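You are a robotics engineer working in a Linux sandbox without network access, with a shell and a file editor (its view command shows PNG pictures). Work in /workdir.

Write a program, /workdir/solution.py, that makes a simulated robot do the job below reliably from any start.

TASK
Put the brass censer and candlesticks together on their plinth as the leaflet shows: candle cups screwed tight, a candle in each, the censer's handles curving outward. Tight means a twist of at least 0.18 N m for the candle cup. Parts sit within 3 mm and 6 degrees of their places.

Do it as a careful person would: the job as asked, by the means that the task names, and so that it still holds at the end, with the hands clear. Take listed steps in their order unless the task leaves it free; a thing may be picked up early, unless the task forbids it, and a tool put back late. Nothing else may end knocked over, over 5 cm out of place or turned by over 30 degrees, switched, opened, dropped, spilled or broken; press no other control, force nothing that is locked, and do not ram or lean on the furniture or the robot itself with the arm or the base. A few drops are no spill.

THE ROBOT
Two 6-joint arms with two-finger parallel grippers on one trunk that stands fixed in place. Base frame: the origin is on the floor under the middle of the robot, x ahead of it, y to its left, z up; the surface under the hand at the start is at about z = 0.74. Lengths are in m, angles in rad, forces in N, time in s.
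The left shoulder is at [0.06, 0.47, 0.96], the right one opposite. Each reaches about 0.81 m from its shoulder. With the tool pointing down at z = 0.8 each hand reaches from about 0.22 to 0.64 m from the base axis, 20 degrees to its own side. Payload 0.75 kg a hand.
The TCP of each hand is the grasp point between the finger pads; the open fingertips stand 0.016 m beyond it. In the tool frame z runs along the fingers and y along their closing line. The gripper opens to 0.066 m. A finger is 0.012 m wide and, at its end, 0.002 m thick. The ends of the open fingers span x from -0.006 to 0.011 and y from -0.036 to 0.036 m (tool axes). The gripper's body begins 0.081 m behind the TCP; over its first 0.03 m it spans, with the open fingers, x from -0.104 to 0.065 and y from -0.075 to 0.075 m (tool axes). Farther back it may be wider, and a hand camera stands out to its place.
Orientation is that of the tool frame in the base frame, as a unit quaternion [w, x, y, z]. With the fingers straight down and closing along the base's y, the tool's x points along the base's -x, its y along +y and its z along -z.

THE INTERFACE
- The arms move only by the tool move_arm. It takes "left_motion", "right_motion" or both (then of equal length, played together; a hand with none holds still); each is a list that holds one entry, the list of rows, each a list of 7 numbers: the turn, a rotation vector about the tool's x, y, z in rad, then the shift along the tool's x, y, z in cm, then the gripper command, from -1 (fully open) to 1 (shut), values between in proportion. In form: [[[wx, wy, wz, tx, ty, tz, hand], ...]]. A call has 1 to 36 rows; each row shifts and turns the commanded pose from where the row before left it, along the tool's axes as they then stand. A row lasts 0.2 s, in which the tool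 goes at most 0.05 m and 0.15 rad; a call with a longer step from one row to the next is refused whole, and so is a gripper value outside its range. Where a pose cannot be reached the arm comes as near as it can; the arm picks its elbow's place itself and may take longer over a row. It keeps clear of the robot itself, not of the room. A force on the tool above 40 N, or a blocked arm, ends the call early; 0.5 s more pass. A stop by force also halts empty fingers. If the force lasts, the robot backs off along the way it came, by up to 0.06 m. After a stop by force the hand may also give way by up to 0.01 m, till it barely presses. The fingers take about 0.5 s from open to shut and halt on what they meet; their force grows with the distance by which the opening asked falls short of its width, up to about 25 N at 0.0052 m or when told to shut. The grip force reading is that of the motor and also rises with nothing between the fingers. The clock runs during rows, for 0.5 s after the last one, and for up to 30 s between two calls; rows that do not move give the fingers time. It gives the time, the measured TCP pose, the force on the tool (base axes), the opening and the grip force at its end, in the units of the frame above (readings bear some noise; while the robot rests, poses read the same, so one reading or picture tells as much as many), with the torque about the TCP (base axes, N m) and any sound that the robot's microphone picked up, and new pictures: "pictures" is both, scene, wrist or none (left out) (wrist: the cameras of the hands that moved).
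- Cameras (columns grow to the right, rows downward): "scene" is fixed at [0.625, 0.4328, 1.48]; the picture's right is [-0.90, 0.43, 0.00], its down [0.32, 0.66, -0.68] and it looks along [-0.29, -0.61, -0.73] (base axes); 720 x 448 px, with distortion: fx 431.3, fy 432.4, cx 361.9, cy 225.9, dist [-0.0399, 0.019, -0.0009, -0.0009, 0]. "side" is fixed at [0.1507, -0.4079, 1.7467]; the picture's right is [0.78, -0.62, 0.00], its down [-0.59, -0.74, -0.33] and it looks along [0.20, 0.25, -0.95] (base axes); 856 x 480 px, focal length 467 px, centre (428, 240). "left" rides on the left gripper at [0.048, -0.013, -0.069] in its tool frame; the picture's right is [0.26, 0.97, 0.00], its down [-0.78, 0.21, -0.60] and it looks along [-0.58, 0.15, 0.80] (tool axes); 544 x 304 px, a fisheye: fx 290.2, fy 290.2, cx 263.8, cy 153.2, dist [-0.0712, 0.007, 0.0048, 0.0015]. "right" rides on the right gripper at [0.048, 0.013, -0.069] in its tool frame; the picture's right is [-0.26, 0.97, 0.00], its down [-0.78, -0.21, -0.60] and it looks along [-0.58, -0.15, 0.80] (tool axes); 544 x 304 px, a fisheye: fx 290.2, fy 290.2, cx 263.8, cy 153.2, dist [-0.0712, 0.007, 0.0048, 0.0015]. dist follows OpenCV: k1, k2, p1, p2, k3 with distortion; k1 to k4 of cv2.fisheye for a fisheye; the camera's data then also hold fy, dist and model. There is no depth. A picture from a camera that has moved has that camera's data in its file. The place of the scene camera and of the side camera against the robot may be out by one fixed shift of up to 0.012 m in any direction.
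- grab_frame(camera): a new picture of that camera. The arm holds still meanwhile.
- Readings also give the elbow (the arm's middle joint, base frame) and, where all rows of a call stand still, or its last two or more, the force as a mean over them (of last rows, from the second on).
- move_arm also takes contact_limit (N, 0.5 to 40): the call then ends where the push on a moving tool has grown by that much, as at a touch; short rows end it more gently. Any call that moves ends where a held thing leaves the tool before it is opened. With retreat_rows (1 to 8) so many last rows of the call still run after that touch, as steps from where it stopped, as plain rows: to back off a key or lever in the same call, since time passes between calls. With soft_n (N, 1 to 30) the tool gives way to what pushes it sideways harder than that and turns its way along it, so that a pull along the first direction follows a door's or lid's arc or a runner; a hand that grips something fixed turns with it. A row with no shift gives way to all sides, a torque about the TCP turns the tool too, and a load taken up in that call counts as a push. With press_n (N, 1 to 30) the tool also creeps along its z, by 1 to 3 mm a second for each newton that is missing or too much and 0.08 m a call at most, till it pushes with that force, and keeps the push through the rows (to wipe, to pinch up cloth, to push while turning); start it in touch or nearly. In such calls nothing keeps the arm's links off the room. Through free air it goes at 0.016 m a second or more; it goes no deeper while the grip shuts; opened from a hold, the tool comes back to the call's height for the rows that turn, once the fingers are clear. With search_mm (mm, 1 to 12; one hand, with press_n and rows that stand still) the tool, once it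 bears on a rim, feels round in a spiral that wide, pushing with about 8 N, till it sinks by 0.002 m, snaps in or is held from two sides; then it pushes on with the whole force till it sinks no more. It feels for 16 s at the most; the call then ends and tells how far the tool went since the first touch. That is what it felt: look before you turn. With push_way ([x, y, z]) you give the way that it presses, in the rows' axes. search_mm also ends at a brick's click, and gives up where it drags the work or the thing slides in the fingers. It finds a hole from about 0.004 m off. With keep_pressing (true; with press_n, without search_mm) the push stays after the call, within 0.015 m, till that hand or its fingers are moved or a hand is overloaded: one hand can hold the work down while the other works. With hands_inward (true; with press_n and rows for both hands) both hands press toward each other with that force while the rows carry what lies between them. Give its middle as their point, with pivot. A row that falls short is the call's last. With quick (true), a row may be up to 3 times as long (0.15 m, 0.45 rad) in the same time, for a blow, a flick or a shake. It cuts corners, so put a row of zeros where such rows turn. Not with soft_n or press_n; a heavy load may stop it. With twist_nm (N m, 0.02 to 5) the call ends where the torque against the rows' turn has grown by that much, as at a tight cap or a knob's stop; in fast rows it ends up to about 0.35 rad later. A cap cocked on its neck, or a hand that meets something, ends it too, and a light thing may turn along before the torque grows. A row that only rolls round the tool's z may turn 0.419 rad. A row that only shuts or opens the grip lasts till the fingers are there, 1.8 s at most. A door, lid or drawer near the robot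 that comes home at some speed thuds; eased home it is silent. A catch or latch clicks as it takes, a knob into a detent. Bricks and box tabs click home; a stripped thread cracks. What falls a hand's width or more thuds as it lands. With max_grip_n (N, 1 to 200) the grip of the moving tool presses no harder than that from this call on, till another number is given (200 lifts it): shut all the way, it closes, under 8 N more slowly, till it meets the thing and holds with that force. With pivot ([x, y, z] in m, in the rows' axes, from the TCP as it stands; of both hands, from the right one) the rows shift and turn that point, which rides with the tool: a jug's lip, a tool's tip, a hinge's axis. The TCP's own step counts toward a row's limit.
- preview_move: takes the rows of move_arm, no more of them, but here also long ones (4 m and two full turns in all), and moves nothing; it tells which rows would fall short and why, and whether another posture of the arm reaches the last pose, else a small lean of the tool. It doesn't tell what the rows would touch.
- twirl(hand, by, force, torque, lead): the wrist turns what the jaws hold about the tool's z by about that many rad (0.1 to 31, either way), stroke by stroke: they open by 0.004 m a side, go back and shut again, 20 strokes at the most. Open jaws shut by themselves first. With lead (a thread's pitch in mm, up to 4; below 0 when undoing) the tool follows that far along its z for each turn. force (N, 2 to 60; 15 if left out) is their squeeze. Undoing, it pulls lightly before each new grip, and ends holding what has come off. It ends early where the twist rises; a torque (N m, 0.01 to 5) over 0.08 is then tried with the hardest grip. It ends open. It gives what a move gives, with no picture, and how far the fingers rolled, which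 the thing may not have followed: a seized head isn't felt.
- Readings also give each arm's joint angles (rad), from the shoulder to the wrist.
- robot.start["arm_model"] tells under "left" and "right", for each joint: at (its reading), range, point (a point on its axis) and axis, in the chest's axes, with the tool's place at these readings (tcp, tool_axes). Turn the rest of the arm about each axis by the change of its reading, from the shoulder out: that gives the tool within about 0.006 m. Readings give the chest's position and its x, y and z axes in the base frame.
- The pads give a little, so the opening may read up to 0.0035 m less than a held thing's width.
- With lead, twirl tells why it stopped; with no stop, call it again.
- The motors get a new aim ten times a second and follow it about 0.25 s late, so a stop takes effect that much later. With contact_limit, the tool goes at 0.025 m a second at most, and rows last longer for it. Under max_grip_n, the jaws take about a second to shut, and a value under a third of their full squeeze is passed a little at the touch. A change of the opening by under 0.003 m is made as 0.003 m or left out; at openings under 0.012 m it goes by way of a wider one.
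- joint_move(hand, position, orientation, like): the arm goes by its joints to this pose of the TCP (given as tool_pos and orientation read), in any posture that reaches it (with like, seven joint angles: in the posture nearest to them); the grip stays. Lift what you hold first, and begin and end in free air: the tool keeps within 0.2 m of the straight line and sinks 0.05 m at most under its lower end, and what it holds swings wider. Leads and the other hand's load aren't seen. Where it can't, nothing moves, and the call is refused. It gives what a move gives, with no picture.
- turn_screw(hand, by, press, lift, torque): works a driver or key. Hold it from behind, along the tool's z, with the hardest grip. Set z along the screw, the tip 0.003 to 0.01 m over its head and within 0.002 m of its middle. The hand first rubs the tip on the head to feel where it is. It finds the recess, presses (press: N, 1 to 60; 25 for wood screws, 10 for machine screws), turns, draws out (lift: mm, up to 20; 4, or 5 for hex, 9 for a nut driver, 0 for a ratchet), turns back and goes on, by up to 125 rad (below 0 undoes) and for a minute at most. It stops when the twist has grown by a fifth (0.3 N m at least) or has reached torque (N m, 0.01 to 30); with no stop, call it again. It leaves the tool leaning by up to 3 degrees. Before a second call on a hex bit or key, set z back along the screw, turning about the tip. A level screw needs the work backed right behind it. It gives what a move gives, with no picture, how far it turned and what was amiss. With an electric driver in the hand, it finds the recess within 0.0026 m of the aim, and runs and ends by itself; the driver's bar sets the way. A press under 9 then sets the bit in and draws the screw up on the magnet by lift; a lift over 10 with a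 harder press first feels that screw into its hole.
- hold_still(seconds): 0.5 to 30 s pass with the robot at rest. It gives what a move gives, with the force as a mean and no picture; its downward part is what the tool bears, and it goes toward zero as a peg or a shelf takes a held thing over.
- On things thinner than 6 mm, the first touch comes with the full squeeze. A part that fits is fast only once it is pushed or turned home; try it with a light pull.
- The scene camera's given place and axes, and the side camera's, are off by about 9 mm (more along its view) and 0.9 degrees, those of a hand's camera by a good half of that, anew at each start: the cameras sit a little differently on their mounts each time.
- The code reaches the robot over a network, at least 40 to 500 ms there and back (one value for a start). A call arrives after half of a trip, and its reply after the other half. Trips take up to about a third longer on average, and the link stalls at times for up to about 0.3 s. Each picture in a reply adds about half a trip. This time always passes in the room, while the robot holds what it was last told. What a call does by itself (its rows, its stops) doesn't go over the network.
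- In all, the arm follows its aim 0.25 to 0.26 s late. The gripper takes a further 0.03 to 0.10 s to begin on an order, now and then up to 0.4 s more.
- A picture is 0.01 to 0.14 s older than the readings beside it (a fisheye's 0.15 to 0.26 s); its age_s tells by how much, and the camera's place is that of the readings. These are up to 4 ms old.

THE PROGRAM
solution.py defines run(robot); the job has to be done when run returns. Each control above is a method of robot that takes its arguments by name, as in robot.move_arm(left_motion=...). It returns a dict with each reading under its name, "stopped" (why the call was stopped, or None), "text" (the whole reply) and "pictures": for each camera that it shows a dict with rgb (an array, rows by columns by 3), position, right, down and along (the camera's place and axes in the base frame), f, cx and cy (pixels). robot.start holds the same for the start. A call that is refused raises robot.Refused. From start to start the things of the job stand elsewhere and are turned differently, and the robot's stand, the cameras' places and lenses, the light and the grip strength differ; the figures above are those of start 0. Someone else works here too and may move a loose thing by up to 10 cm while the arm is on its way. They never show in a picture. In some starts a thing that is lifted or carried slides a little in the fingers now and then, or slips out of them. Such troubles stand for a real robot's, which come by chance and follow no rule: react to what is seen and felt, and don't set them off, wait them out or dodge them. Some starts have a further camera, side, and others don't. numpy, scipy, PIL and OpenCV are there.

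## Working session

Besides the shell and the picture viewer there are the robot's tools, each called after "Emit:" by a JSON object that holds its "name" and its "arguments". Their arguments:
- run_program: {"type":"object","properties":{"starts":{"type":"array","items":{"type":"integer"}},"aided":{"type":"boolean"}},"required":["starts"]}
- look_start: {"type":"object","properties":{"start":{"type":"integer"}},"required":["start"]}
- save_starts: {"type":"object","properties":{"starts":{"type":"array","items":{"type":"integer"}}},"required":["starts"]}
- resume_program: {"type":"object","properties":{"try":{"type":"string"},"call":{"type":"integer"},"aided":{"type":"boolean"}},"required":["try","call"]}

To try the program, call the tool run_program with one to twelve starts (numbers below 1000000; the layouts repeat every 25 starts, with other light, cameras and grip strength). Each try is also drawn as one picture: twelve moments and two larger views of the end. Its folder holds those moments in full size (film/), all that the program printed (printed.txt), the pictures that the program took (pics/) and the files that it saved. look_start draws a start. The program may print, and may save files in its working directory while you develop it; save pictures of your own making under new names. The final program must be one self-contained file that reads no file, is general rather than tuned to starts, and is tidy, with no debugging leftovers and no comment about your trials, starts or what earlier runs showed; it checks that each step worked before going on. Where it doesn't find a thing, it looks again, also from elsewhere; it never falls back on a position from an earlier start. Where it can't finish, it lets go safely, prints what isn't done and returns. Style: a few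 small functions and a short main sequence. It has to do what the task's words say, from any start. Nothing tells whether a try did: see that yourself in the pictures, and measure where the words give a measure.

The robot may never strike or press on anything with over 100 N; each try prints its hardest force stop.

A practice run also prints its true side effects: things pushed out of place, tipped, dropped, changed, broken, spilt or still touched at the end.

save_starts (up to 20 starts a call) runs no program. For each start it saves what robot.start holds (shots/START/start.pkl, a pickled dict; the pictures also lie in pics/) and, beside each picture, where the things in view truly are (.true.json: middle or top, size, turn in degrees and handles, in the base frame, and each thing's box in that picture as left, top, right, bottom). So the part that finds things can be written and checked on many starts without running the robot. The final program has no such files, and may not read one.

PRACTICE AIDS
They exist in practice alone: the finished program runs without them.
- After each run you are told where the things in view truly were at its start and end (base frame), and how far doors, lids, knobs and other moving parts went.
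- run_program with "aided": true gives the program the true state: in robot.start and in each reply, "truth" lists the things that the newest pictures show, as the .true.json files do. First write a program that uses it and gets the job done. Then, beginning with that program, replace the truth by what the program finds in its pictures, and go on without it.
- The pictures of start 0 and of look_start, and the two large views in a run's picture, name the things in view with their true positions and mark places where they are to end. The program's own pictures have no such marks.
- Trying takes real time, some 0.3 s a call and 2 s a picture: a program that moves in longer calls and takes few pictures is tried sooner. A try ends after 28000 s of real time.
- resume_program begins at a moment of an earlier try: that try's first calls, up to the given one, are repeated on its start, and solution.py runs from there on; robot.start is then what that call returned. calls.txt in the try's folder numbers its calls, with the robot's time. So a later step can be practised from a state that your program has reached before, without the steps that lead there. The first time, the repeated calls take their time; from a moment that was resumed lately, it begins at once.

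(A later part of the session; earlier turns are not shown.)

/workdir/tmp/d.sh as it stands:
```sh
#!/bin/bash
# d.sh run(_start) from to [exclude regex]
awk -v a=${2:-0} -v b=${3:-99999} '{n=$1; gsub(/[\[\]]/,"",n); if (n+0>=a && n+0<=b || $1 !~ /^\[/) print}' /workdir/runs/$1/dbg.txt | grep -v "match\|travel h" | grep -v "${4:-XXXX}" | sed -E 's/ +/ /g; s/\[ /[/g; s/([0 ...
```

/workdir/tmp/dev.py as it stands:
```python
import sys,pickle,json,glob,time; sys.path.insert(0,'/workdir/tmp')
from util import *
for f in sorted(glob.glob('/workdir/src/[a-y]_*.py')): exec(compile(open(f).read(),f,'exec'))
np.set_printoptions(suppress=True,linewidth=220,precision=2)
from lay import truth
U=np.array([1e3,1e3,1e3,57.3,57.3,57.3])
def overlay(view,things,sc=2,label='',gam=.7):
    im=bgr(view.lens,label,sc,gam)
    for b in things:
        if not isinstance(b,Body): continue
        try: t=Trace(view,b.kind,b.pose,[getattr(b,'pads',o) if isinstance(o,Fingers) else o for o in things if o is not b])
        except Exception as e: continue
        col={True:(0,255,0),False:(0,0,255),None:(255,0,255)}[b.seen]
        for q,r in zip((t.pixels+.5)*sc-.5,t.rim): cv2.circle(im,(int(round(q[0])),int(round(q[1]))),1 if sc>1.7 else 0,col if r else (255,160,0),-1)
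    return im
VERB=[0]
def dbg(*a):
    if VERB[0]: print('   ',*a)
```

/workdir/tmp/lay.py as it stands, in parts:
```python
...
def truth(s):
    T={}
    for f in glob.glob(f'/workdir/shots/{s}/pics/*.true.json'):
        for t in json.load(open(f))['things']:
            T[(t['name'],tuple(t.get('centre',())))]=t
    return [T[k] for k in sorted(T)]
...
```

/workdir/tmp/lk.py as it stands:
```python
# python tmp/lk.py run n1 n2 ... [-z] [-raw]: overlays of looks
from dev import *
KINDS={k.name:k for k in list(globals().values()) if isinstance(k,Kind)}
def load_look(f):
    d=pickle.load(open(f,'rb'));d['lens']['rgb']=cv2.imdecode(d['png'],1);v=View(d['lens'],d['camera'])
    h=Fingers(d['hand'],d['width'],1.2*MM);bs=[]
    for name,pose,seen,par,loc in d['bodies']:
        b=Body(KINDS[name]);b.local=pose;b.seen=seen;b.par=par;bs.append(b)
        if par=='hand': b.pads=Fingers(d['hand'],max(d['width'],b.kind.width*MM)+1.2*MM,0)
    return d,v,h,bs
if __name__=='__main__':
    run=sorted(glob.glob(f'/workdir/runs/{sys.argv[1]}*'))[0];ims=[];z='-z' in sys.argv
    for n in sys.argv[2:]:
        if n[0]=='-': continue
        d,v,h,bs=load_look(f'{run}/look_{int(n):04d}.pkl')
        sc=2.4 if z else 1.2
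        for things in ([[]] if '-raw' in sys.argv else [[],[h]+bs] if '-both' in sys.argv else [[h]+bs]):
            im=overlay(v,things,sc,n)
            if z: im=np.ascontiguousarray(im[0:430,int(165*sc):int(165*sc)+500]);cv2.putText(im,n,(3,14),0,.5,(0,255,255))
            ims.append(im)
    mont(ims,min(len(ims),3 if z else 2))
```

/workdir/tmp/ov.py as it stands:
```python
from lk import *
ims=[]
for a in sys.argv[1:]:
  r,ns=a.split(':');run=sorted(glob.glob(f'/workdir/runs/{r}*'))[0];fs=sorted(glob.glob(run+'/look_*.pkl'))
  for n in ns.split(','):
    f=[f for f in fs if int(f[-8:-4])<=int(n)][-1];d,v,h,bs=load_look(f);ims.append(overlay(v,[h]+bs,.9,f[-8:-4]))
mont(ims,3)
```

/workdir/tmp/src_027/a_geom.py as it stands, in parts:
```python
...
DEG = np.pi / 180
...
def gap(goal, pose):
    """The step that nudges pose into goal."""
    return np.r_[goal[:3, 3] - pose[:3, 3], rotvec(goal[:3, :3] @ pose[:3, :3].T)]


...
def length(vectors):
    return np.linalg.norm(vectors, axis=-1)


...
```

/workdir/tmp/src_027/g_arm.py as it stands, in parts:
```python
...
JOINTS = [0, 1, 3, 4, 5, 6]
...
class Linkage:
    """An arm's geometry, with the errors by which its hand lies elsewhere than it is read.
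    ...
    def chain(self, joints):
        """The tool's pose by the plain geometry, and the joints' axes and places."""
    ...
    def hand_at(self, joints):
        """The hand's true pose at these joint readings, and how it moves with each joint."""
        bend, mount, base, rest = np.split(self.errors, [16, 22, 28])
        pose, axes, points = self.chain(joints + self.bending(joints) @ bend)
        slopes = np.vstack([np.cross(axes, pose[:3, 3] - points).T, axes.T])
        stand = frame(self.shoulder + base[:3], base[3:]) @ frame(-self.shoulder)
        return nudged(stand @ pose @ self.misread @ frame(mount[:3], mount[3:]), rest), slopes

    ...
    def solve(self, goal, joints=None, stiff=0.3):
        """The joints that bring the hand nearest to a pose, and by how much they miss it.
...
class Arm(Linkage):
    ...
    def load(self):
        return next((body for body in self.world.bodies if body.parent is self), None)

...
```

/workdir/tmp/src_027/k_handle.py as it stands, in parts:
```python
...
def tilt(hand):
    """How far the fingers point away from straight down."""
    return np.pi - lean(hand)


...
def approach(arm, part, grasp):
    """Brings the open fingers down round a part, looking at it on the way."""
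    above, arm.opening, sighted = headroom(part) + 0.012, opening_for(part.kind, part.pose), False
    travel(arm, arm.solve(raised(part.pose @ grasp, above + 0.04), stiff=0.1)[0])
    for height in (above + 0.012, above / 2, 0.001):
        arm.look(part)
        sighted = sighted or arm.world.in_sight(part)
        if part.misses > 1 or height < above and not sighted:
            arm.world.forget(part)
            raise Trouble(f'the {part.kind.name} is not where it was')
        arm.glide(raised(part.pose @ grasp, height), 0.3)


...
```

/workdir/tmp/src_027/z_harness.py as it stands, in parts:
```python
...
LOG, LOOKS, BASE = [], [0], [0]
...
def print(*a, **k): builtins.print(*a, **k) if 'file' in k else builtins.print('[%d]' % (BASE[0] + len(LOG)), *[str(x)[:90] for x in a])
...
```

```bash
cd /workdir; grep -n "TROUBLE\|STOP\|ASTRAY\|REFUSED\|DROP" runs/027_start130/dbg.txt | cut -c1-220; tmp/d.sh 027_start130 1655 1790 "line\|down"
```

```text
86:[121] STOP move_arm stopped in row 10 (right hand): the held thing left the tool; the commanded pose is now the measured one
87:[121] DROP pedestal [ 285.72 -456.72  777.33]
88:[121] TROUBLE the pedestal has left the fingers
541:[700] STOP move_arm stopped in row 2 (right hand): it sank and bears again, or is held from two sides; the commanded pose is now the measured one
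610:[793] STOP move_arm stopped in row 2 (right hand): it sank and bears again, or is held from two sides; the commanded pose is now the measured one
619:[801] STOP move_arm stopped in row 2 (right hand): it sank and bears again, or is held from two sides; the commanded pose is now the measured one
653:[840] PRACTICE DROP drip pan
654:[841] DROP drip pan [377.41  44.06 834.32]
655:[841] TROUBLE the drip pan has left the fingers
761:[990] STOP move_arm stopped in row 2 (right hand): it sank and bears again, or is held from two sides; the commanded pose is now the measured one
855:[1135] STOP move_arm stopped in row 12 (right hand): the torque grew by the amount asked; the commanded pose is now the measured one
874:[1157] STOP move_arm stopped in row 14 (right hand): the torque grew by the amount asked; the commanded pose is now the measured one
927:[1230] STOP move_arm stopped in row 10 (right hand): the held thing left the tool; the commanded pose is now the measured one
929:[1230] DROP candle cup [286.73  51.88 909.34]
930:[1230] TROUBLE the candle cup has left the fingers
971:[1299] STOP move_arm stopped in row 2 (right hand): it sank and bears again, or is held from two sides; the commanded pose is now the measured one
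1091:[1456] STOP move_arm stopped in row 11 (right hand): the torque grew by the amount asked; the commanded pose is now the measured one
1098:[1466] STOP move_arm stopped in row 23 (right hand): the torque grew by the amount asked; the commanded pose is now the measured one
1227:[1633] PRACTICE DROP candle
1229:[1634] DROP candle [291.21  50.63 853.77]
1230:[1634] TROUBLE the candle has left the fingers
1261:[1691] ASTRAY [ -36.57 -117.12   52.42  240.91   -5.   -237.  ]
1263:[1694] ASTRAY [ -47.67  -57.75   45.69  232.18  -22.49 -244.33]
1265:[1697] ASTRAY [ -54.21  -33.13   43.69  249.12  -23.   -269.33]
1268:[1700] STOP move_arm stopped in row 13 (right hand): the arm was blocked (arm near the robot's body); the commanded pose is now the measured one
1269:[1700] TROUBLE the right arm was stopped in row 13 (right hand): the arm was blocked (arm near the robot's body); the commanded pose is now the measured one
1298:[1746] ASTRAY [   3.2  -112.8    52.01  127.4     7.   -133.33]
1300:[1750] STOP move_arm stopped in row 21 (right hand): the force on the tool passed its limit at 43 N (the readings are from after the stop); the commanded pose is now the measured one
1301:[1750] TROUBLE the right arm was stopped in row 21 (right hand): the force on the tool passed its limit at 43 N (the readings are from after the stop); the commanded pose is now the measured one
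1303:[1752] ASTRAY [ 70.92   6.21  -5.41 -99.01  31.01  88.08]
[1656] look l [-0.1 -0.3 0.1 0.2 -0. 0.1] stem+71/74 foot+78/83
[1660] look l [0.1 0.4 -0.7 -0. -0.2 -0.1] foot+74/94
[1664] look l [-1.1 0.1 0.8 -0.1 -0.1 0. ] foot+73/64
[1664] examined candle [315.9 24.6] merit 58 [295.7 44.2 750.6] lean 89
[1664] plan candle cost 1.2 3 90 candle cup
[1672] look r [0.2 0. 0.4 -0. 0. -0.1] cand+78/59
[1674] look r [-0. 0.2 -0.2 -0. -0. -0. ] cand+77/66
[1676] look r [0.2 0.2 -0.1 -0. -0. 0. ] cand+75/71
[1678] look r [-0.1 0.2 -0.1 -0. -0. 0. ] cand+78/74
[1678] pick off [-0.6 0.3 0.2]
[1680] closed 14.6 32.8
[1681] look r [0. 0. 0. 0. 0. 0.] cand+69/52
[1683] look r [0. 0. 0. 0. 0. 0.] cand+70/58
[1683] in hand True [-0.4 0.2 -0.3 0.0 -0.2 -0.4] 14.4
[1688] look r [-0.5 0.4 -0.8 0. -0.1 0.1] bowl+80/91 lid+77/99 hand+70/29 foot+82/89 pan+81/89 cand+76/76
[1691] ASTRAY [-36.5 -117.1 52.4 240.9 -5. -237. ]
[1692] look r [0.2 0. -2.4 0.3 0.3 0.3] lid+85/93 fini+85/93 hand+86/93 pan+84/98 cand+85/86 pan+84/75 cand+81/92
[1694] ASTRAY [-47.6 -57.7 45.6 232.1 -22.4 -244.3]
[1695] look r [-0.3 -0.3 -1.1 0.1 -0.1 0. ] lid+86/94 fini+85/93 hand+86/98 pan+83/97 cand+85/86 pan+82/69 cand+80/90
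[1697] ASTRAY [-54.2 -33.1 43.6 249.1 -23. -269.3]
[1698] look r [-0.2 -0.2 -0.7 0.1 -0. 0.1] lid+85/93 fini+85/90 hand+85/94 pan+83/97 cand+85/85 pan+83/72 cand+80/90
[1700] STOP move_arm stopped in row 13 (right hand): the arm was blocked (arm near the robot's body); the commanded pose is now th
[1700] TROUBLE the right arm was stopped in row 13 (right hand): the arm was blocked (arm near the robot's body); the commanded po
[1706] look r [0. 0. 0. 0. 0. 0.] cand+73/59
[1708] look r [0. 0. 0. 0. 0. 0.] cand+74/60
[1710] look r [0. 0. 0. 0. 0. 0.] cand+72/59
[1717] look r [0. 0. 0. 0. 0. 0.] cand+70/53
[1717] lowered candle 0 [-2.2 -1.4 0.2 -0.5 0.1 -0.2]
[1719] look r [0.8 1.3 -0.1 0. -0. -0. ] cand+78/76
[1721] look r [0.1 -0.2 0.4 -0. 0. 0. ] cand+78/65
[1721] state saved candle
[1721] plan candle cost 1.1 2 90 candle cup
[1726] look r [0.1 -0.2 0.2 -0. 0.1 -0. ] cand+78/61
[1728] look r [0.1 0.1 0. -0. -0. 0. ] cand+77/64
[1730] look r [0.1 0.2 -0.3 -0.1 -0. -0. ] cand+77/70
[1732] look r [-0. 0.3 0.1 -0.1 -0. -0. ] cand+78/72
[1733] pick off [0.0 0.5 1.0]
[1735] closed 14.4 32.4
[1736] look r [0. 0. 0. 0. 0. 0.] cand+65/49
[1738] look r [0. 0. 0. 0. 0. 0.] cand+69/56
[1738] in hand True [-0.1 0.2 -0.4 0.0 -0.3 -0.4] 14.4
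[1743] look r [-0.1 -0.1 0. 0. -0.1 0. ] bowl+82/94 lid+79/99 hand+70/29 foot+83/90 pan+82/89 cand+79/79
[1746] ASTRAY [3.2 -112.8 52.0 127.4 7. -133.3]
[1747] look r [0.1 0.5 -1.3 0.2 0.2 0.2] bowl+82/94 lid+85/94 fini+85/90 hand+85/98 cand+85/85 pan+83/73 cand+83/91
[1750] STOP move_arm stopped in row 21 (right hand): the force on the tool passed its limit at 43 N (the readings are from after t
[1750] TROUBLE the right arm was stopped in row 21 (right hand): the force on the tool passed its limit at 43 N (the readings are 
[1752] ASTRAY [70.9 6.2 -5.4 -99.0 31.0 88.0]
[1757] look r [0. 0. 0. 0. 0. 0.] cand+72/58
[1759] look r [0. 0. 0. 0. 0. 0.] cand+72/60
[1761] look r [0. 0. 0. 0. 0. 0.] cand+72/57
[1770] look r [0. 0. 0. 0. 0. 0.] cand+69/55
[1770] lowered candle 0 [-0.1 -1.5 1.6 -0.7 0.5 -0.3 ]
[1772] look r [-0.8 -0.6 0.7 -0. 0. 0.1] cand+76/74
[1774] look r [0.1 -0.4 0.5 -0. 0. 0. ] cand+79/66
[1774] state saved candle
[1774] plan candle cost 1.1 2 90 candle cup
[1779] look r [0.2 0. 0.6 -0. 0. 0. ] cand+78/60
[1781] look r [-0.3 0.1 -0.1 0. -0. 0. ] cand+77/66
[1783] look r [0.1 -0. -0.2 -0.1 -0. -0. ] cand+77/71
[1785] look r [-0. 0.1 -0.1 -0. -0. -0. ] cand+76/72
[1787] pick off [0.2 -0.6 0.1]
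[1789] closed 14.4 32.8
[1790] look r [0. 0. 0. 0. 0. 0.] cand+68/51
```

```bash
cd /workdir/tmp; cat > near.py <<'E'
from lk import *
run=sorted(glob.glob(f'/workdir/runs/{sys.argv[1]}*'))[0];start,LOG=pickle.load(open(run+'/log.pkl','rb'))
L={s:Linkage(start,s) for s in('left','right')}
for n in range(int(sys.argv[2]),int(sys.argv[3])):
    name,kw,r=LOG[n-1];side=sys.argv[4] if len(sys.argv)>4 else 'right'
    q=np.array(r[side+'_joint angles']);p,a,pts=L[side].chain(q[JOINTS])
    print(n,name[:5],q.round(2),'tcp',p[:3,3].round(3),'elb',pts[2].round(3),'wr',pts[4].round(3),np.array(r[side+'_contact_force']).round(0),'L',np.round(r['left_tool_pos'],2))
E
python - <<'E'
import numpy as np
E
sed -i 's/^run=/np.set_printoptions(precision=3);run=/' near.py; python near.py 027_start130 1686 1704; python near.py 027_start130 1742 1755;  python near.py 027_start130 1794 1812; grep -c ASTRAY ../runs/02[067]*/dbg.txt | grep -v ":0"
```

```text
1686 joint [ 0.57 -0.1   0.    2.22 -0.66  0.3  -2.96] tcp [ 0.437 -0.272  0.972] elb [ 0.084 -0.455  1.265] wr [ 0.3   -0.317  1.11 ] [11.  7. -0.] L [0.29 0.28 0.97]
1687 move_ [ 0.57 -0.1   0.    2.22 -0.64  0.3  -2.97] tcp [ 0.435 -0.271  0.97 ] elb [ 0.084 -0.455  1.265] wr [ 0.299 -0.316  1.109] [-2. -1.  1.] L [0.29 0.28 0.97]
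1688 move_ [ 0.57 -0.1   0.    2.22 -0.64  0.3  -2.97] tcp [ 0.435 -0.271  0.969] elb [ 0.084 -0.455  1.265] wr [ 0.3   -0.316  1.109] [-1. -1.  2.] L [0.29 0.28 0.97]
1689 move_ [ 1.02 -0.59  0.    2.5  -0.4   0.3  -2.96] tcp [ 0.25  -0.202  1.029] elb [-0.001 -0.571  1.242] wr [ 0.146 -0.329  1.143] [ 5. 10.  2.] L [0.29 0.28 0.97]
1690 move_ [ 1.37 -1.4   0.    2.97 -0.39  0.29 -2.88] tcp [ 0.123 -0.273  1.015] elb [ 0.003 -0.749  1.071] wr [ 0.063 -0.455  1.069] [1. 2. 8.] L [0.29 0.28 0.97]
1691 move_ [ 1.46 -1.43  0.    2.97 -0.51  0.3  -2.74] tcp [ 0.111 -0.271  1.022] elb [ 0.029 -0.757  1.061] wr [ 0.061 -0.459  1.069] [1. 3. 3.] L [0.29 0.28 0.97]
1692 move_ [ 1.46 -1.43  0.    2.97 -0.51  0.3  -2.74] tcp [ 0.112 -0.271  1.022] elb [ 0.028 -0.757  1.061] wr [ 0.061 -0.459  1.069] [0. 4. 4.] L [0.29 0.28 0.97]
1693 joint [ 1.46 -1.43  0.    2.97 -0.51  0.31 -2.74] tcp [ 0.112 -0.272  1.022] elb [ 0.029 -0.757  1.06 ] wr [ 0.061 -0.459  1.069] [ 0.  7. -1.] L [0.29 0.28 0.97]
1694 move_ [ 1.47 -1.47  0.    2.98 -0.51  0.32 -2.73] tcp [ 0.112 -0.275  1.024] elb [ 0.03  -0.761  1.049] wr [ 0.061 -0.463  1.067] [ 1. 12.  8.] L [0.29 0.28 0.97]
1695 move_ [ 1.47 -1.47  0.    2.98 -0.51  0.32 -2.73] tcp [ 0.112 -0.275  1.024] elb [ 0.03  -0.761  1.049] wr [ 0.061 -0.463  1.067] [ 2. 13.  8.] L [0.29 0.28 0.97]
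1696 joint [ 1.47 -1.47  0.    2.98 -0.52  0.32 -2.72] tcp [ 0.112 -0.275  1.024] elb [ 0.03  -0.761  1.049] wr [ 0.061 -0.463  1.067] [ 2.  5. -2.] L [0.29 0.28 0.97]
1697 move_ [ 1.47 -1.48  0.    2.98 -0.53  0.32 -2.7 ] tcp [ 0.112 -0.276  1.026] elb [ 0.031 -0.762  1.046] wr [ 0.061 -0.464  1.067] [ 2. 12.  8.] L [0.29 0.28 0.97]
1698 move_ [ 1.47 -1.48  0.    2.98 -0.54  0.32 -2.7 ] tcp [ 0.112 -0.276  1.025] elb [ 0.031 -0.762  1.046] wr [ 0.061 -0.464  1.066] [1. 5. 8.] L [0.29 0.28 0.97]
1699 joint [ 1.47 -1.48  0.    2.98 -0.54  0.32 -2.7 ] tcp [ 0.112 -0.276  1.025] elb [ 0.031 -0.762  1.046] wr [ 0.061 -0.464  1.066] [ 2.  8. -1.] L [0.29 0.28 0.97]
1700 move_ [ 1.03 -1.49  0.    2.98 -0.67  0.17 -2.57] tcp [ 0.182 -0.306  1.056] elb [-0.091 -0.723  1.042] wr [ 0.063 -0.466  1.066] [3. 4. 1.] L [0.29 0.28 0.97]
1701 joint [ 1.03 -1.49  0.    2.98 -0.67  0.17 -2.57] tcp [ 0.182 -0.306  1.056] elb [-0.09  -0.723  1.042] wr [ 0.063 -0.466  1.066] [-1. -1.  0.] L [0.29 0.28 0.97]
1702 move_ [ 1.18 -1.22  0.    2.3  -0.52  0.6  -2.78] tcp [ 0.185 -0.311  1.253] elb [-0.038 -0.712  1.119] wr [ 0.061 -0.468  1.261] [ -1.  -3. -12.] L [0.29 0.28 0.97]
1703 move_ [ 1.17  0.45  0.    0.46 -0.1   1.61 -1.16] tcp [0.289 0.016 1.228] elb [ 0.132 -0.301  1.205] wr [ 0.225 -0.083  1.389] [ -9. -18. -16.] L [0.29 0.28 0.97]
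1742 move_ [ 0.58 -0.1   0.    2.21 -0.6   0.3  -3.  ] tcp [ 0.433 -0.265  0.971] elb [ 0.084 -0.454  1.265] wr [ 0.299 -0.313  1.11 ] [-11.  -4.  -1.] L [0.29 0.28 0.97]
1743 move_ [ 0.58 -0.1   0.    2.21 -0.6   0.3  -3.  ] tcp [ 0.434 -0.265  0.971] elb [ 0.084 -0.454  1.265] wr [ 0.299 -0.313  1.111] [-10.  -4.  -1.] L [0.29 0.28 0.97]
1744 move_ [ 1.02 -0.6   0.    2.5  -0.39  0.3  -2.96] tcp [ 0.25  -0.202  1.031] elb [-0.002 -0.571  1.242] wr [ 0.146 -0.329  1.145] [5. 9. 2.] L [0.29 0.28 0.97]
1745 move_ [ 1.35 -1.4   0.    2.97 -0.35  0.3  -2.91] tcp [ 0.124 -0.274  1.016] elb [-0.001 -0.749  1.068] wr [ 0.063 -0.456  1.07 ] [ 3. 11.  5.] L [0.29 0.28 0.97]
1746 move_ [ 1.42 -1.44  0.    2.97 -0.39  0.29 -2.84] tcp [ 0.112 -0.272  1.024] elb [ 0.017 -0.757  1.057] wr [ 0.062 -0.46   1.069] [0. 4. 2.] L [0.29 0.28 0.97]
1747 move_ [ 1.42 -1.44  0.    2.97 -0.39  0.29 -2.84] tcp [ 0.112 -0.272  1.024] elb [ 0.017 -0.757  1.057] wr [ 0.062 -0.46   1.069] [1. 5. 2.] L [0.29 0.28 0.97]
1748 joint [ 1.42 -1.44  0.    2.98 -0.38  0.29 -2.84] tcp [ 0.112 -0.273  1.023] elb [ 0.016 -0.757  1.057] wr [ 0.062 -0.461  1.069] [-1. -5.  0.] L [0.29 0.28 0.97]
1749 move_ [ 1.43 -1.48  0.    2.99 -0.41  0.3  -2.81] tcp [ 0.111 -0.275  1.024] elb [ 0.019 -0.761  1.045] wr [ 0.061 -0.465  1.065] [-0.  2. 10.] L [0.29 0.28 0.97]
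1750 move_ [ 1.56 -1.5   0.    2.98 -0.56  0.35 -2.66] tcp [ 0.098 -0.274  1.028] elb [ 0.058 -0.765  1.042] wr [ 0.06  -0.466  1.069] [0. 5. 1.] L [0.29 0.28 0.97]
1751 joint [ 1.56 -1.5   0.    2.98 -0.56  0.35 -2.66] tcp [ 0.098 -0.274  1.028] elb [ 0.057 -0.765  1.042] wr [ 0.06  -0.466  1.069] [ 1. 11. -8.] L [0.29 0.28 0.97]
1752 move_ [ 1.66 -1.22  0.    2.29 -0.44  0.75 -2.83] tcp [ 0.101 -0.276  1.224] elb [ 0.082 -0.73   1.12 ] wr [ 0.06  -0.468  1.263] [  1.  -4. -10.] L [0.29 0.28 0.97]
1753 joint [ 1.66 -1.22  0.    2.29 -0.45  0.76 -2.82] tcp [ 0.102 -0.275  1.224] elb [ 0.085 -0.729  1.12 ] wr [ 0.06  -0.467  1.263] [-0.  1. -3.] L [0.29 0.28 0.97]
1754 move_ [ 1.19  0.48  0.    0.48 -0.17  2.12 -1.15] tcp [ 0.252 -0.063  1.172] elb [ 0.131 -0.291  1.198] wr [ 0.221 -0.062  1.37 ] [ -8. -19. -17.] L [0.29 0.28 0.97]
1794 move_ [0.18 0.76 0.   1.13 1.08 2.01 0.81] tcp [ 0.452 -0.238  0.986] elb [ 0.307 -0.426  1.135] wr [ 0.586 -0.375  1.039] [15.  4. -2.] L [0.29 0.28 0.97]
1795 move_ [0.04 0.76 0.   1.23 1.26 2.04 1.11] tcp [ 0.474 -0.285  1.002] elb [ 0.31  -0.461  1.136] wr [ 0.584 -0.452  1.015] [12.  1. -1.] L [0.29 0.28 0.97]
1796 joint [0.03 0.76 0.   1.23 1.26 2.04 1.11] tcp [ 0.474 -0.286  1.002] elb [ 0.31  -0.462  1.136] wr [ 0.584 -0.453  1.014] [ 8.  1. -3.] L [0.29 0.28 0.97]
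1797 move_ [0.03 0.85 0.   1.24 1.22 2.01 1.02] tcp [ 0.474 -0.288  0.951] elb [ 0.325 -0.462  1.112] wr [ 0.585 -0.454  0.962] [ 3. -0.  4.] L [0.29 0.28 0.97]
1798 move_ [0.03 0.85 0.   1.25 1.22 2.01 1.02] tcp [ 0.474 -0.288  0.951] elb [ 0.325 -0.462  1.112] wr [ 0.584 -0.454  0.961] [ 2. -1.  4.] L [0.29 0.28 0.97]
1799 move_ [0.02 0.85 0.   1.32 1.18 2.   0.93] tcp [ 0.462 -0.296  0.933] elb [ 0.325 -0.466  1.113] wr [ 0.573 -0.462  0.944] [19.  0. -7.] L [0.29 0.28 0.97]
1800 move_ [0.02 0.85 0.   1.32 1.18 2.   0.93] tcp [ 0.462 -0.296  0.933] elb [ 0.325 -0.466  1.113] wr [ 0.573 -0.462  0.944] [13. -0. -7.] L [0.29 0.28 0.97]
1801 move_ [0.01 0.87 0.   1.31 1.16 2.   0.92] tcp [ 0.462 -0.298  0.924] elb [ 0.328 -0.466  1.108] wr [ 0.574 -0.463  0.935] [-12.   0.   4.] L [0.29 0.28 0.97]
1802 move_ [0.01 0.87 0.   1.31 1.16 2.   0.92] tcp [ 0.462 -0.298  0.924] elb [ 0.328 -0.466  1.108] wr [ 0.574 -0.463  0.935] [-11.   0.   3.] L [0.29 0.28 0.97]
1803 move_ [0.01 0.89 0.   1.31 1.15 2.   0.9 ] tcp [ 0.462 -0.298  0.916] elb [ 0.33  -0.466  1.103] wr [ 0.574 -0.463  0.929] [-17.   0.   5.] L [0.29 0.28 0.97]
1804 move_ [0.02 0.89 0.   1.3  1.15 2.   0.9 ] tcp [ 0.462 -0.297  0.917] elb [ 0.33  -0.466  1.103] wr [ 0.574 -0.462  0.929] [-15.  -1.   4.] L [0.29 0.28 0.97]
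1805 move_ [0.02 0.89 0.   1.3  1.15 2.   0.9 ] tcp [ 0.462 -0.297  0.917] elb [ 0.331 -0.465  1.103] wr [ 0.575 -0.461  0.929] [-16.  -1.   6.] L [0.29 0.28 0.97]
1806 move_ [0.02 0.89 0.   1.3  1.15 2.   0.9 ] tcp [ 0.462 -0.297  0.916] elb [ 0.331 -0.465  1.103] wr [ 0.575 -0.461  0.929] [ 5. -0.  1.] L [0.29 0.28 0.97]
1807 move_ [0.02 0.9  0.   1.3  1.15 2.   0.9 ] tcp [ 0.46  -0.296  0.912] elb [ 0.332 -0.465  1.1  ] wr [ 0.574 -0.46   0.923] [-3. -0.  4.] L [0.29 0.28 0.97]
1808 move_ [0.02 0.91 0.   1.3  1.15 2.   0.9 ] tcp [ 0.46  -0.297  0.908] elb [ 0.334 -0.465  1.097] wr [ 0.574 -0.46   0.917] [-2. -0.  3.] L [0.29 0.28 0.97]
1809 move_ [0.02 0.91 0.   1.3  1.14 1.99 0.89] tcp [ 0.46  -0.297  0.905] elb [ 0.334 -0.465  1.097] wr [ 0.574 -0.46   0.917] [13.  1. -5.] L [0.29 0.28 0.97]
1810 move_ [0.02 0.92 0.   1.3  1.13 1.99 0.87] tcp [ 0.459 -0.297  0.9  ] elb [ 0.335 -0.465  1.095] wr [ 0.573 -0.461  0.913] [2. 1. 4.] L [0.29 0.28 0.97]
1811 move_ [0.02 0.92 0.   1.3  1.14 1.99 0.88] tcp [ 0.46  -0.297  0.899] elb [ 0.336 -0.466  1.093] wr [ 0.573 -0.462  0.91 ] [-1. -1.  8.] L [0.29 0.28 0.97]
../runs/020_start109/dbg.txt:1
../runs/020_start113/dbg.txt:1
../runs/020_start115/dbg.txt:1
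../runs/027_start128/dbg.txt:1
../runs/027_start129/dbg.txt:1
../runs/027_start130/dbg.txt:5
```

```bash
cd /workdir/runs/027_start130; ls film; cat calls.txt | sed -n '1698,1702p;1749,1752p' | cut -c1-200
```

```text
00_0s.png
01_89s.png
02_164s.png
03_322s.png
04_613s.png
05_931s.png
06_1152s.png
07_1571s.png
08_2152s.png
09_2790s.png
10_3094s.png
11_3433s.png
1698 3173.8 s move_arm
1699 3174.9 s joint_move
1700 3178.0 s move_arm
1701 3179.3 s joint_move
1702 3183.5 s move_arm
1749 3276.9 s move_arm
1750 3282.0 s move_arm
1751 3283.2 s joint_move
1752 3287.4 s move_arm
```

```bash
cd /workdir/tmp; grep ASTRAY ../runs/020_start1{09,13,15}/dbg.txt ../runs/027_start12[89]/dbg.txt | cut -c1-150; python near.py 027_start129 477 488 | cut -c1-150; cat > ik.py <<'E'
from lk import *
start=pickle.load(open('/workdir/shots/0/start.pkl','rb'));L=Linkage(start,'right');print(L.zero,L.low,L.high);print(L.axes,L.points,L.tool)
rng=np.random.default_rng(0);n=0;bad=np.zeros(5);cnt=np.zeros(5);t=0
while n<1500:
    q=rng.uniform(np.maximum(L.low,[-1,-.6,0,-2,0,-9]),np.minimum(L.high,[1.5,1.3,2.3,2,9,9]));p=L.hand_at(q)[0]
    if not(.2<p[0,3]<.62 and -.7<p[1,3]<.2 and .75<p[2,3]<1 and tilt(p)<100*DEG): continue
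    n+=1;k=int(tilt(p)/DEG/20);cnt[k]+=1;t0=time.time();bad[k]+=L.solve(p)[1]>1e-3;t+=time.time()-t0
print(cnt,bad,t/n)
E
python ik.py
```

```text
../runs/020_start109/dbg.txt:[93] ASTRAY [  0.   -24.52  63.     2.   -33.99   0.  ]
../runs/020_start113/dbg.txt:[520] ASTRAY [  0.   -49.31 100.     0.   -56.01   4.92]
../runs/020_start115/dbg.txt:[1038] ASTRAY [ -0.17 -22.94  80.     4.   -46.78  -5.18]
../runs/027_start128/dbg.txt:[891] ASTRAY [ 83.02  22.73 -85.96  39.24  86.41 -42.67]
../runs/027_start129/dbg.txt:[1836] ASTRAY [  0.   -19.15  63.    -2.   -32.49  -2.  ]
477 move_ [-0.36 -0.18  0.    2.01  0.06  1.33  1.28] tcp [ 0.335 -0.56   0.989] elb [ 0.064 -0.471  1.266] wr [ 0.336 -0.572  1.188] [ 2. -0. -8.] L 
478 move_ [ 0.82  0.36  0.    1.86 -1.25  1.47 -0.53] tcp [ 0.457 -0.321  0.979] elb [ 0.17  -0.352  1.22 ] wr [ 0.334 -0.177  1.04 ] [-6. -9.  1.] L 
479 move_ [ 1.05  0.48  0.    1.82 -1.52  1.5  -0.9 ] tcp [ 0.441 -0.205  0.984] elb [ 0.154 -0.305  1.2  ] wr [ 0.266 -0.109  1.001] [-4. -7.  2.] L 
480 joint [ 1.05  0.48  0.    1.82 -1.52  1.5  -0.9 ] tcp [ 0.44  -0.204  0.984] elb [ 0.154 -0.304  1.2  ] wr [ 0.265 -0.109  1.001] [-4. -7.  1.] L 
481 move_ [ 1.06  0.61  0.    1.83 -1.53  1.5  -0.75] tcp [ 0.439 -0.204  0.928] elb [ 0.168 -0.278  1.173] wr [ 0.264 -0.109  0.944] [-1. -1.  4.] L 
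482 move_ [ 1.06  0.61  0.    1.83 -1.53  1.5  -0.75] tcp [ 0.439 -0.204  0.927] elb [ 0.168 -0.278  1.173] wr [ 0.264 -0.109  0.944] [-1. -1.  4.] L 
483 move_ [ 1.06  0.47  0.    1.83 -1.52  1.49 -0.9 ] tcp [ 0.439 -0.204  0.985] elb [ 0.153 -0.306  1.201] wr [ 0.263 -0.11   1.003] [ 2.  6. -7.] L 
484 move_ [-0.15 -0.06  0.    1.97 -0.22  1.36  0.86] tcp [ 0.35  -0.556  0.971] elb [ 0.1   -0.476  1.263] wr [ 0.38  -0.517  1.164] [12. -0.  1.] L 
485 move_ [-0.39 -0.18  0.    2.    0.04  1.33  1.21] tcp [ 0.334 -0.575  0.99 ] elb [ 0.066 -0.472  1.266] wr [ 0.334 -0.583  1.19 ] [12. -4.  2.] L 
486 joint [-0.39 -0.18  0.    2.    0.04  1.33  1.21] tcp [ 0.333 -0.574  0.99 ] elb [ 0.066 -0.472  1.266] wr [ 0.334 -0.583  1.19 ] [ 9. -3. -0.] L 
487 move_ [-0.38  0.2   0.    2.3   0.02  0.66  1.24] tcp [ 0.333 -0.577  0.802] elb [ 0.169 -0.513  1.243] wr [ 0.335 -0.58   1.002] [ 1. -2.  6.] L 
[0.42 0.01 1.72 0.   1.42 0.42] [-2.97 -1.74  0.48 -2.97  0.3  -2.97] [2.97 1.14 3.03 2.97 2.12 2.97]
[[ 0.    0.    1.  ]
 [-0.41  0.91  0.  ]
 [-0.41  0.91  0.  ]
 [ 0.9   0.41 -0.16]
 [-0.41  0.91  0.  ]
 [-0.01 -0.   -1.  ]] [[ 0.06 -0.47  0.91]
 [ 0.06 -0.47  0.96]
 [ 0.12 -0.44  1.26]
 [ 0.3  -0.36  1.23]
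 [ 0.39 -0.32  1.21]
 [ 0.39 -0.32  1.11]] [[-1.   -0.   -0.01  0.39]
 [-0.    1.   -0.   -0.32]
 [ 0.01 -0.   -1.    1.01]
 [ 0.    0.    0.    1.  ]]
[136. 333. 452. 354. 225.] [ 3. 14. 45. 59. 59.] 0.003948263804117839
```

```bash
cd /workdir/tmp; python ov.py 027_start129:482,526,528 027_start128:885,893,897; ./d.sh 027_start128 870 900 "line\|down"; grep -n "TROUBLE" ../runs/027_start124/dbg.txt | cut -c1-120
```

```text
[873] look l [0. 0. 0. 0. 0. 0.] pan+69/65
[875] look l [-1.7 -2.1 -0.9 -0.8 -0.1 -0.2] pan+71/66 cand+82/63 cand+78/72
[877] look l [1.8 -0. -0.7 0.1 -0.1 -0.1] pan+71/69 cand+81/62 cand+77/69
[888] look l [0.9 -0.6 -0.6 0.3 0.2 0.1] pan+69/69 cand+77/61 cand+72/68
[888] lowered drip pan 0 [-0.5 2.6 -1.8 0.8 0.8 0.6]
[890] look l [0.2 -0.1 0.3 0. 0.1 0.1] pan!17/1 cand+79/65 cand+78/67
[891] ASTRAY [83.0 22.7 -85.9 39.2 86.4 -42.6]
[892] look l [0.3 -0.2 0.9 -0.1 0.2 0. ] pan!20/0 cand+81/66
[895] look l [-0. -0.1 -0.1 -0. 0. -0. ] pan!15/0 cand+82/64
[895] TROUBLE the drip pan has not stayed where it was put
[895] state saved drip pan
[900] look l [0.7 0. -0.1 0. -0.2 -0. ] foot+69/65 stem+74/72
266:[347] TROUBLE the finial has left the fingers
693:[907] TROUBLE the drip pan is not between the fingers
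919:[1201] TROUBLE the candle cup has left the fingers
964:[1296] TROUBLE cannot find the candle cup
1018:[1410] TROUBLE cannot find the candle cup
1054:[1486] TROUBLE cannot find the candle cup
1099:[1581] TROUBLE cannot find the candle cup
1144:[1676] TROUBLE cannot find the candle cup
1189:[1771] TROUBLE cannot find the candle cup
```

View /workdir/tmp/a.png

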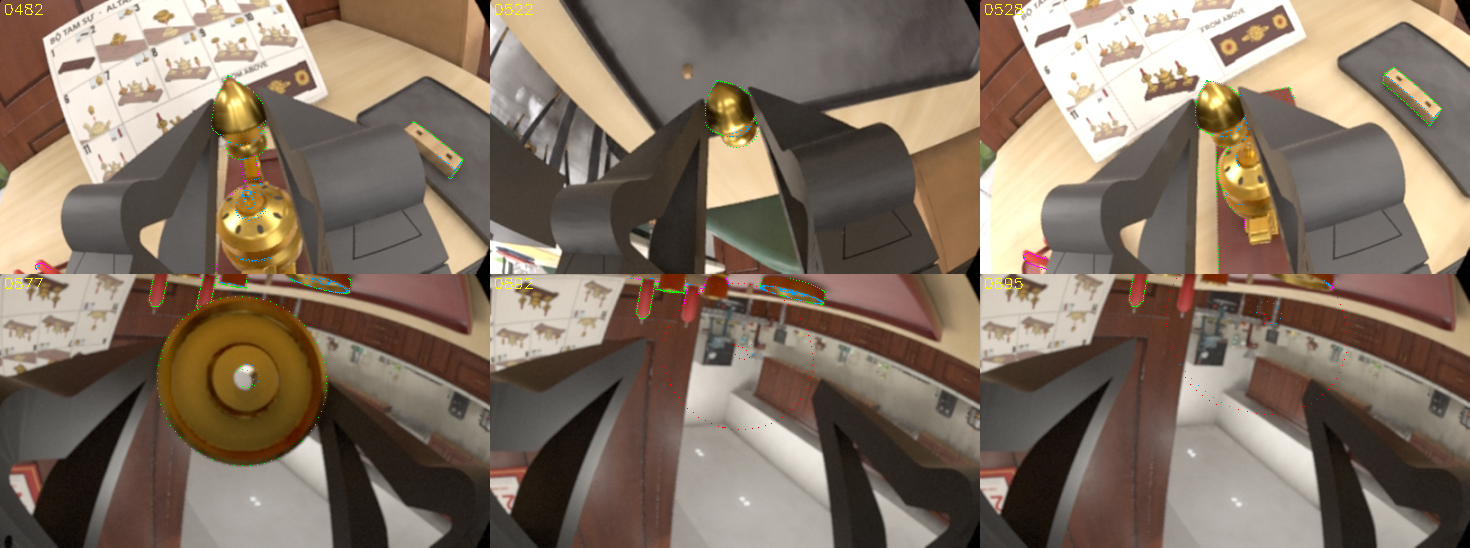

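```bash
cd /workdir; for d in runs/019_* runs/02[067]_*; do echo -n "${d##*/}: "; grep "TROUBLE\|PRACTICE\|MOVED" $d/dbg.txt | sed -E 's/TROUBLE (the )?//; s/PRACTICE DROP/P/; s/ has left the fingers/ L/; s/ is not where it was/ NW/; s/ is not between the fingers/ NB/; s/MOVED ([a-z ]*)\[ *(-?[0-9]*)\.[0-9]* *(-?[0-9]*)\..*/M \1\2,\3/; s/candlestick |candle |drip //' | cut -c1-40 | tr '\n' ' ' | cut -c1-330; echo; done
```

```text
019_start1: [298] M lid -0,-0 [742] pan NW [1033] right arm was stopped in row 14 ( [1286] M 1,-1 [1333] M 3,1 [1380] M -0,-0 [1396] has not stayed where it was put [1426] NW [1459] NW [1491] NW 

019_start10: [595] M stem -1,-0 [1219] foot NW [1259] foot NW [1296] foot NW [1334] foot NW 

019_start17: [137] bowl L [166] M bowl -0,-0 [244] handle L [269] M handle 1,3 [271] M handle -3,-5 [277] handle NB [302] M handle 4,7 [304] M handle -4,-8 [306] handle NW [330] handle NW 

019_start3: [92] M pedestal 2,0 [96] M pedestal -2,-0 [293] M lid -1,-1 [512] lid does not go in [933] M stem 0,0 [1136] pan NW [1166] M pan 5,9 [1188] pan L [1258] foot NW [1404] cup NB [1413] cup NW [1420] cup NW 

020_start102: [261] handle L [293] M handle -1,2 [303] handle NB [335] M handle -0,1 [337] M handle -0,1 [344] handle NB [376] M handle -0,-5 [380] M handle -0,3 [384] handle NB 

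020_start104: [219] bowl L [735] foot does not sit in its place [1847] right arm was stopped in row 35 ( 

020_start105: 
020_start106: [840] pan L [1015] pan L 

020_start107: [1020] pan NW [1318] right arm was stopped in row 17 ( 

020_start108: [1065] M pan 1,6 

020_start109: [1437] right arm was stopped in row 13 ( 

020_start111: [1539] cup does not go in [1754] cup does not go in [2137] handle is no longer in its place [2160] finial is no longer in its place [2251] cannot find the finial [2346] cannot find the finial 

020_start112: [869] pan NW [1377] right arm was stopped in row 19 ( 

020_start113: [1548] right arm was stopped in row 25 ( 

020_start114: [323] finial NW 

020_start115: [1268] pan does not go in 

026_start116: [731] P stem [732] stem L [1004] P pan [1005] pan L [1026] cannot reach the pan or its place [1026] cannot reach the pan or its place [1026] cannot reach the pan or its place 

026_start117: [127] P pedestal [128] pedestal L [773] P stem [774] stem L [1066] P cup [1067] cup L 

026_start118: [276] P handle [277] handle L [517] M finial -0,-0 [1090] P cup [1091] cup L [1475] P candle [1476] L 

026_start119: [169] cannot find the plinth [217] P pedestal [218] pedestal L [741] P stem [742] stem L [846] stem L [885] stem L [968] stem L [1208] pan L [1236] cannot reach the pan or its place [1236] cannot reach the pan or its place [1236] cannot reach the pan or its place 

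026_start120: [497] P foot [498] foot L [707] P stem [708] stem L [1243] P cup [1244] cup L 

026_start121: [395] P foot [396] foot L [1044] P cup [1045] cup L [1236] right arm was stopped in row 30 ( [1461] P candle [1462] L [1483] cannot reach the or its place [1483] cannot reach the or its place [1483] cannot reach the or its place 

026_start122: [673] P stem [674] stem L [817] stem L [853] stem NW [1032] pan L [1128] P pan [1129] pan L [1150] cannot reach the pan or its place [1150] cannot reach the pan or its place [1150] cannot reach the pan or its place 

026_start123: [127] pedestal L [738] M stem -1,0 [908] P pan [909] pan L [1271] P cup [1272] cup L [1338] cup NW [1598] P candle [1599] L [1677] cannot reach the or its place [1677] cannot reach the or its place [1677] cannot reach the or its place 

027_start124: [346] P finial [347] finial L [537] M foot 3,1 [888] PRACTICE FLIP [907] pan NB [1200] P cup [1201] cup L [1296] cannot find the cup [1410] cannot find the cup [1486] cannot find the cup [1581] cannot find the cup [1676] cannot find the cup [1771] cannot find the cup 

027_start125: [125] P pedestal [126] pedestal L [851] PRACTICE FLIP [897] pan has not stayed where it was pu [934] pan NB [994] pan could not be raised from where [1137] pan L [1582] P candle [1583] L 

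027_start126: [349] P lid [350] lid L [1172] P cup [1173] cup L 

027_start127: [184] M bowl -0,-0 [369] P finial [370] finial L [592] foot L [1301] P cup [1302] cup L [1375] M cup -2,-6 [1493] right arm was stopped in row 4 (r 

027_start128: [483] P foot [484] foot L [610] stem L [840] PRACTICE FLIP [895] pan has not stayed where it was pu [968] pan has not stayed where it was pu [1319] P cup [1320] cup L [1516] right arm was stopped in row 29 ( [1537] right arm was stopped in row 29 ( 

027_start129: [438] finial L [482] lid NW [632] P foot [633] foot L [1345] right arm was stopped in row 29 ( [1399] P cup [1400] cup L 

027_start130: [121] pedestal L [840] P pan [841] pan L [1230] cup L [1633] P candle [1634] L [1700] right arm was stopped in row 13 ( [1750] right arm was stopped in row 21 ( 

027_start131: [476] P foot [477] foot L [1534] P candle [1535] L 

027_start132: [192] bowl L [231] P bowl [232] bowl L [821] PRACTICE FLIP [851] pan L [1234] P cup [1235] cup L [1400] right arm was stopped in row 36 ( 

027_start133: [426] M finial 25,11 [430] finial NW [517] M finial 10,-0 [534] finial NB [571] finial NB [607] finial NB [647] finial NB [670] finial could not be raised from wh [691] finial could not be raised from wh 
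```

```bash
cd /workdir; for d in runs/026_start121 runs/027_start12[789] runs/027_start132; do echo $d; grep "stroke\|firm\|STOP.*held thing left\|TROUBLE the right\|closed 2[2-6]\|saved candle cup" $d/dbg.txt | grep -B4 -A6 "TROUBLE the right" | sed -E 's/ +/ /g; s/STOP move_arm stopped in//; s/\(right hand.*//' | cut -c1-110; done
```

```text
runs/026_start121
[1223] closed 25.2 23.4
[1225] firm False 22 19 391 24.8
[1234] closed 24.8 24.1
[1236]  row 30 
[1236] TROUBLE the right arm was stopped in row 30 
[1237] state saved candle cup
[1251] closed 25.6 24.0
[1253] stroke 1% turns True -12 25.6 [ 0.82 0.53 1.41 -0.01 1.2 -0.18] [ 0.09 0.33 93.87]
[1260] closed 24.8 24.0
[1262] firm False 22 18 387 25.2
[1269] closed 24.8 24.3
runs/027_start127
[1481] stroke 47% turns False -1 24.6 [ 0.43 0.26 1.86 -0.02 0.98 -0.07] [-0.69 1.88 96.95]
[1483] stroke 95% turns False 2 24.6 [ 0.43 0.26 1.86 -0.02 0.98 2.82] [-0.69 1.88 96.95]
[1490] closed 25.0 25.1
[1493]  row 4 
[1493] TROUBLE the right arm was stopped in row 4 
[1494] state saved candle cup
[1508] closed 24.6 25.2
[1510] stroke 1% turns True -6 24.6 [ 0.43 0.26 1.85 -0.03 1. 0.33] [-0.52 0.8 94.93]
[1521] closed 25.3 24.8
[1523] firm False 22 45 368 25.3
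[1529] closed 25.0 24.9
runs/027_start128
[1501] stroke 47% turns False 4 24.5 [ 0.42 0.38 1.66 -0.02 1.14 -0.06] [-0.75 -0.08 95.53]
[1503] stroke 94% turns False 17 24.5 [ 0.42 0.38 1.66 -0.02 1.14 2.81] [-0.75 -0.08 95.53]
[1514] closed 24.5 30.9
[1516]  row 29 
[1516] TROUBLE the right arm was stopped in row 29 
[1517] state saved candle cup
[1535] closed 24.8 31.7
[1537]  row 29 
[1537] TROUBLE the right arm was stopped in row 29 
[1538] state saved candle cup
[1552] closed 25.4 31.1
[1554] stroke 1% turns True -3 25.4 [ 0.42 0.36 1.7 -0.02 1.1 0.26] [ 0.1 -0.55 93.9 ]
[1564] closed 25.4 31.2
[1566] firm False 22 31 377 24.5
[1574] closed 25.4 30.8
runs/027_start129
[1335] closed 25.4 27.9
[1337] firm False 22 17 386 24.6
[1343] closed 25.0 28.0
[1345]  row 29 
[1345] TROUBLE the right arm was stopped in row 29 
[1346] state saved candle cup
[1361] closed 25.4 28.3
[1363] stroke 1% turns True -2 25.4 [ 0.82 0.43 1.58 0.07 1.13 -0.24] [ 2.11 -0.35 93.2 ]
[1371] closed 25.0 27.9
[1373] firm True 22 3 2 25.0
[1378] state saved candle cup
runs/027_start132
[1389] stroke 47% turns False 5 25.4 [ 0.28 0.21 1.93 -0.05 0.99 0.04] [-0.48 1.1 95.55]
[1391] stroke 95% turns False 9 25.1 [ 0.28 0.21 1.93 -0.05 0.99 2.94] [-0.48 1.1 95.55]
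[1398] closed 25.4 32.4
[1400]  row 36 
[1400] TROUBLE the right arm was stopped in row 36 
[1401] state saved candle cup
[1415] closed 24.7 33.1
[1417] stroke 1% turns True 2 24.8 [ 0.29 0.2 1.95 -0.07 0.96 0.42] [-0.57 0.84 93.93]
[1425] closed 24.6 32.6
[1427] firm True 22 -3 56 24.5
```

```bash
cd /workdir/tmp; cat > moved.py <<'E'
from lk import *
import re
for run in sorted(glob.glob('/workdir/runs/019_*')+glob.glob('/workdir/runs/02[067]_*')+glob.glob('/workdir/runs/02[89]_*')+glob.glob('/workdir/runs/03*_*')):
    s=int(run.split('start')[1]);T=truth(s%25);n0=int(sorted(glob.glob(run+'/state_*'))[0][-8:-4]);fs=sorted(glob.glob(run+'/look_*.pkl'))
    f=[f for f in fs if int(f[-8:-4])<=n0][-1];B=pickle.load(open(f,'rb'))['bodies'];E=pickle.load(open(fs[-1],'rb'))['bodies'];o=[]
    for t in T:
        n=t['name'].split()[-1];d=[length(p[:2,3]-t['centre'][:2]) for k,p,*_ in B if k.split()[-1]==n]
        if not d or min(d)>.015: o.append('%s %s'%(n,d and round(min(d)*1e3)))
    a,b=[[p for k,p,*_ in X if k=='plinth'] for X in (B,E)]
    print(run[-12:],o,(gap(b[0],a[0])*U)[[0,1,5]].round(0) if a and b else '')
E
python moved.py
```

```text
s/019_start1 [] [ 0.  1. -0.]
/019_start10 ['handle 16', 'handle 18'] [-1.  2.  0.]
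/019_start17 ['cup 17', 'foot 15', 'foot 16', 'stem 16', 'stem 18', 'handle 18', 'handle 19', 'pan 16', 'pan 17', 'candle 17', 'candle 18'] [-0. -1. -0.]
s/019_start3 [] [-0.  0. -0.]
020_start102 [] [-0. -1. -0.]
020_start104 ['cup 24', 'foot 23', 'foot 25', 'stem 22', 'stem 26', 'handle 17', 'handle 19', 'pan 23', 'pan 25', 'candle 24', 'candle 25', 'plinth 18'] [ 0.  1. -0.]
020_start105 ['cup 19', 'foot 17', 'foot 19', 'stem 17', 'stem 20', 'pan 17', 'pan 19', 'candle 17', 'candle 19'] [-1.  0. -0.]
020_start106 [] [-0.  1. -0.]
020_start107 ['cup 17', 'foot 17', 'foot 17', 'stem 17', 'stem 18', 'pan 16', 'pan 17', 'candle 17', 'candle 17'] [-1. -1.  0.]
020_start108 ['handle 16', 'handle 16'] [ 0. -1. -1.]
020_start109 [] [-1.  1. -0.]
020_start111 [] [-1. -0.  0.]
020_start112 ['handle 16'] [-0.  2. -1.]
020_start113 ['cup 19', 'foot 19', 'foot 20', 'stem 18', 'stem 19', 'handle 20', 'handle 21', 'pan 19', 'pan 20', 'candle 19', 'candle 20', 'plinth 18'] [ 2.  3. -1.]
020_start114 [] [ 3. -1. -0.]
020_start115 [] [-2.  1.  0.]
026_start116 [] [3. 1. 0.]
026_start117 ['cup 18', 'foot 16', 'foot 17', 'stem 17', 'stem 19', 'handle 18', 'handle 19', 'pan 17', 'pan 18', 'candle 19', 'candle 19'] [-1. -1. -0.]
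026_start118 [] [-0. -2. -0.]
026_start119 [] [-1. -0.  0.]
026_start120 [] [-1. -1.  0.]
026_start121 [] [ 2.  1. -0.]
026_start122 [] [ 1. -0.  0.]
026_start123 ['cup 21', 'foot 20', 'foot 21', 'stem 20', 'stem 22', 'handle 22', 'handle 22', 'pan 21', 'pan 22', 'candle 21', 'candle 21', 'plinth 17'] [ 1.  3. -0.]
027_start124 [] [-2. -1.  0.]
027_start125 [] [-1.  1.  0.]
027_start126 [] [-1.  1. -0.]
027_start127 [] [-1. -1.  0.]
027_start128 [] [-0. -1. -0.]
027_start129 ['cup 15', 'foot 15', 'stem 16', 'handle 15', 'handle 16', 'pan 16', 'candle 15', 'candle 16'] [ 3.  3. -0.]
027_start130 ['cup 19', 'foot 16', 'foot 19', 'stem 17', 'stem 20', 'pan 17', 'pan 19', 'candle 18', 'candle 20'] [ 0.  1. -0.]
027_start131 [] [-1.  1.  0.]
027_start132 ['cup 16', 'foot 15', 'stem 16', 'pan 15', 'candle 16'] [-0.  0. -0.]
027_start133 ['cup 15', 'stem 15', 'handle 17', 'handle 18', 'finial 443', 'candle 15', 'candle 16'] [-1. -2. -0.]
```

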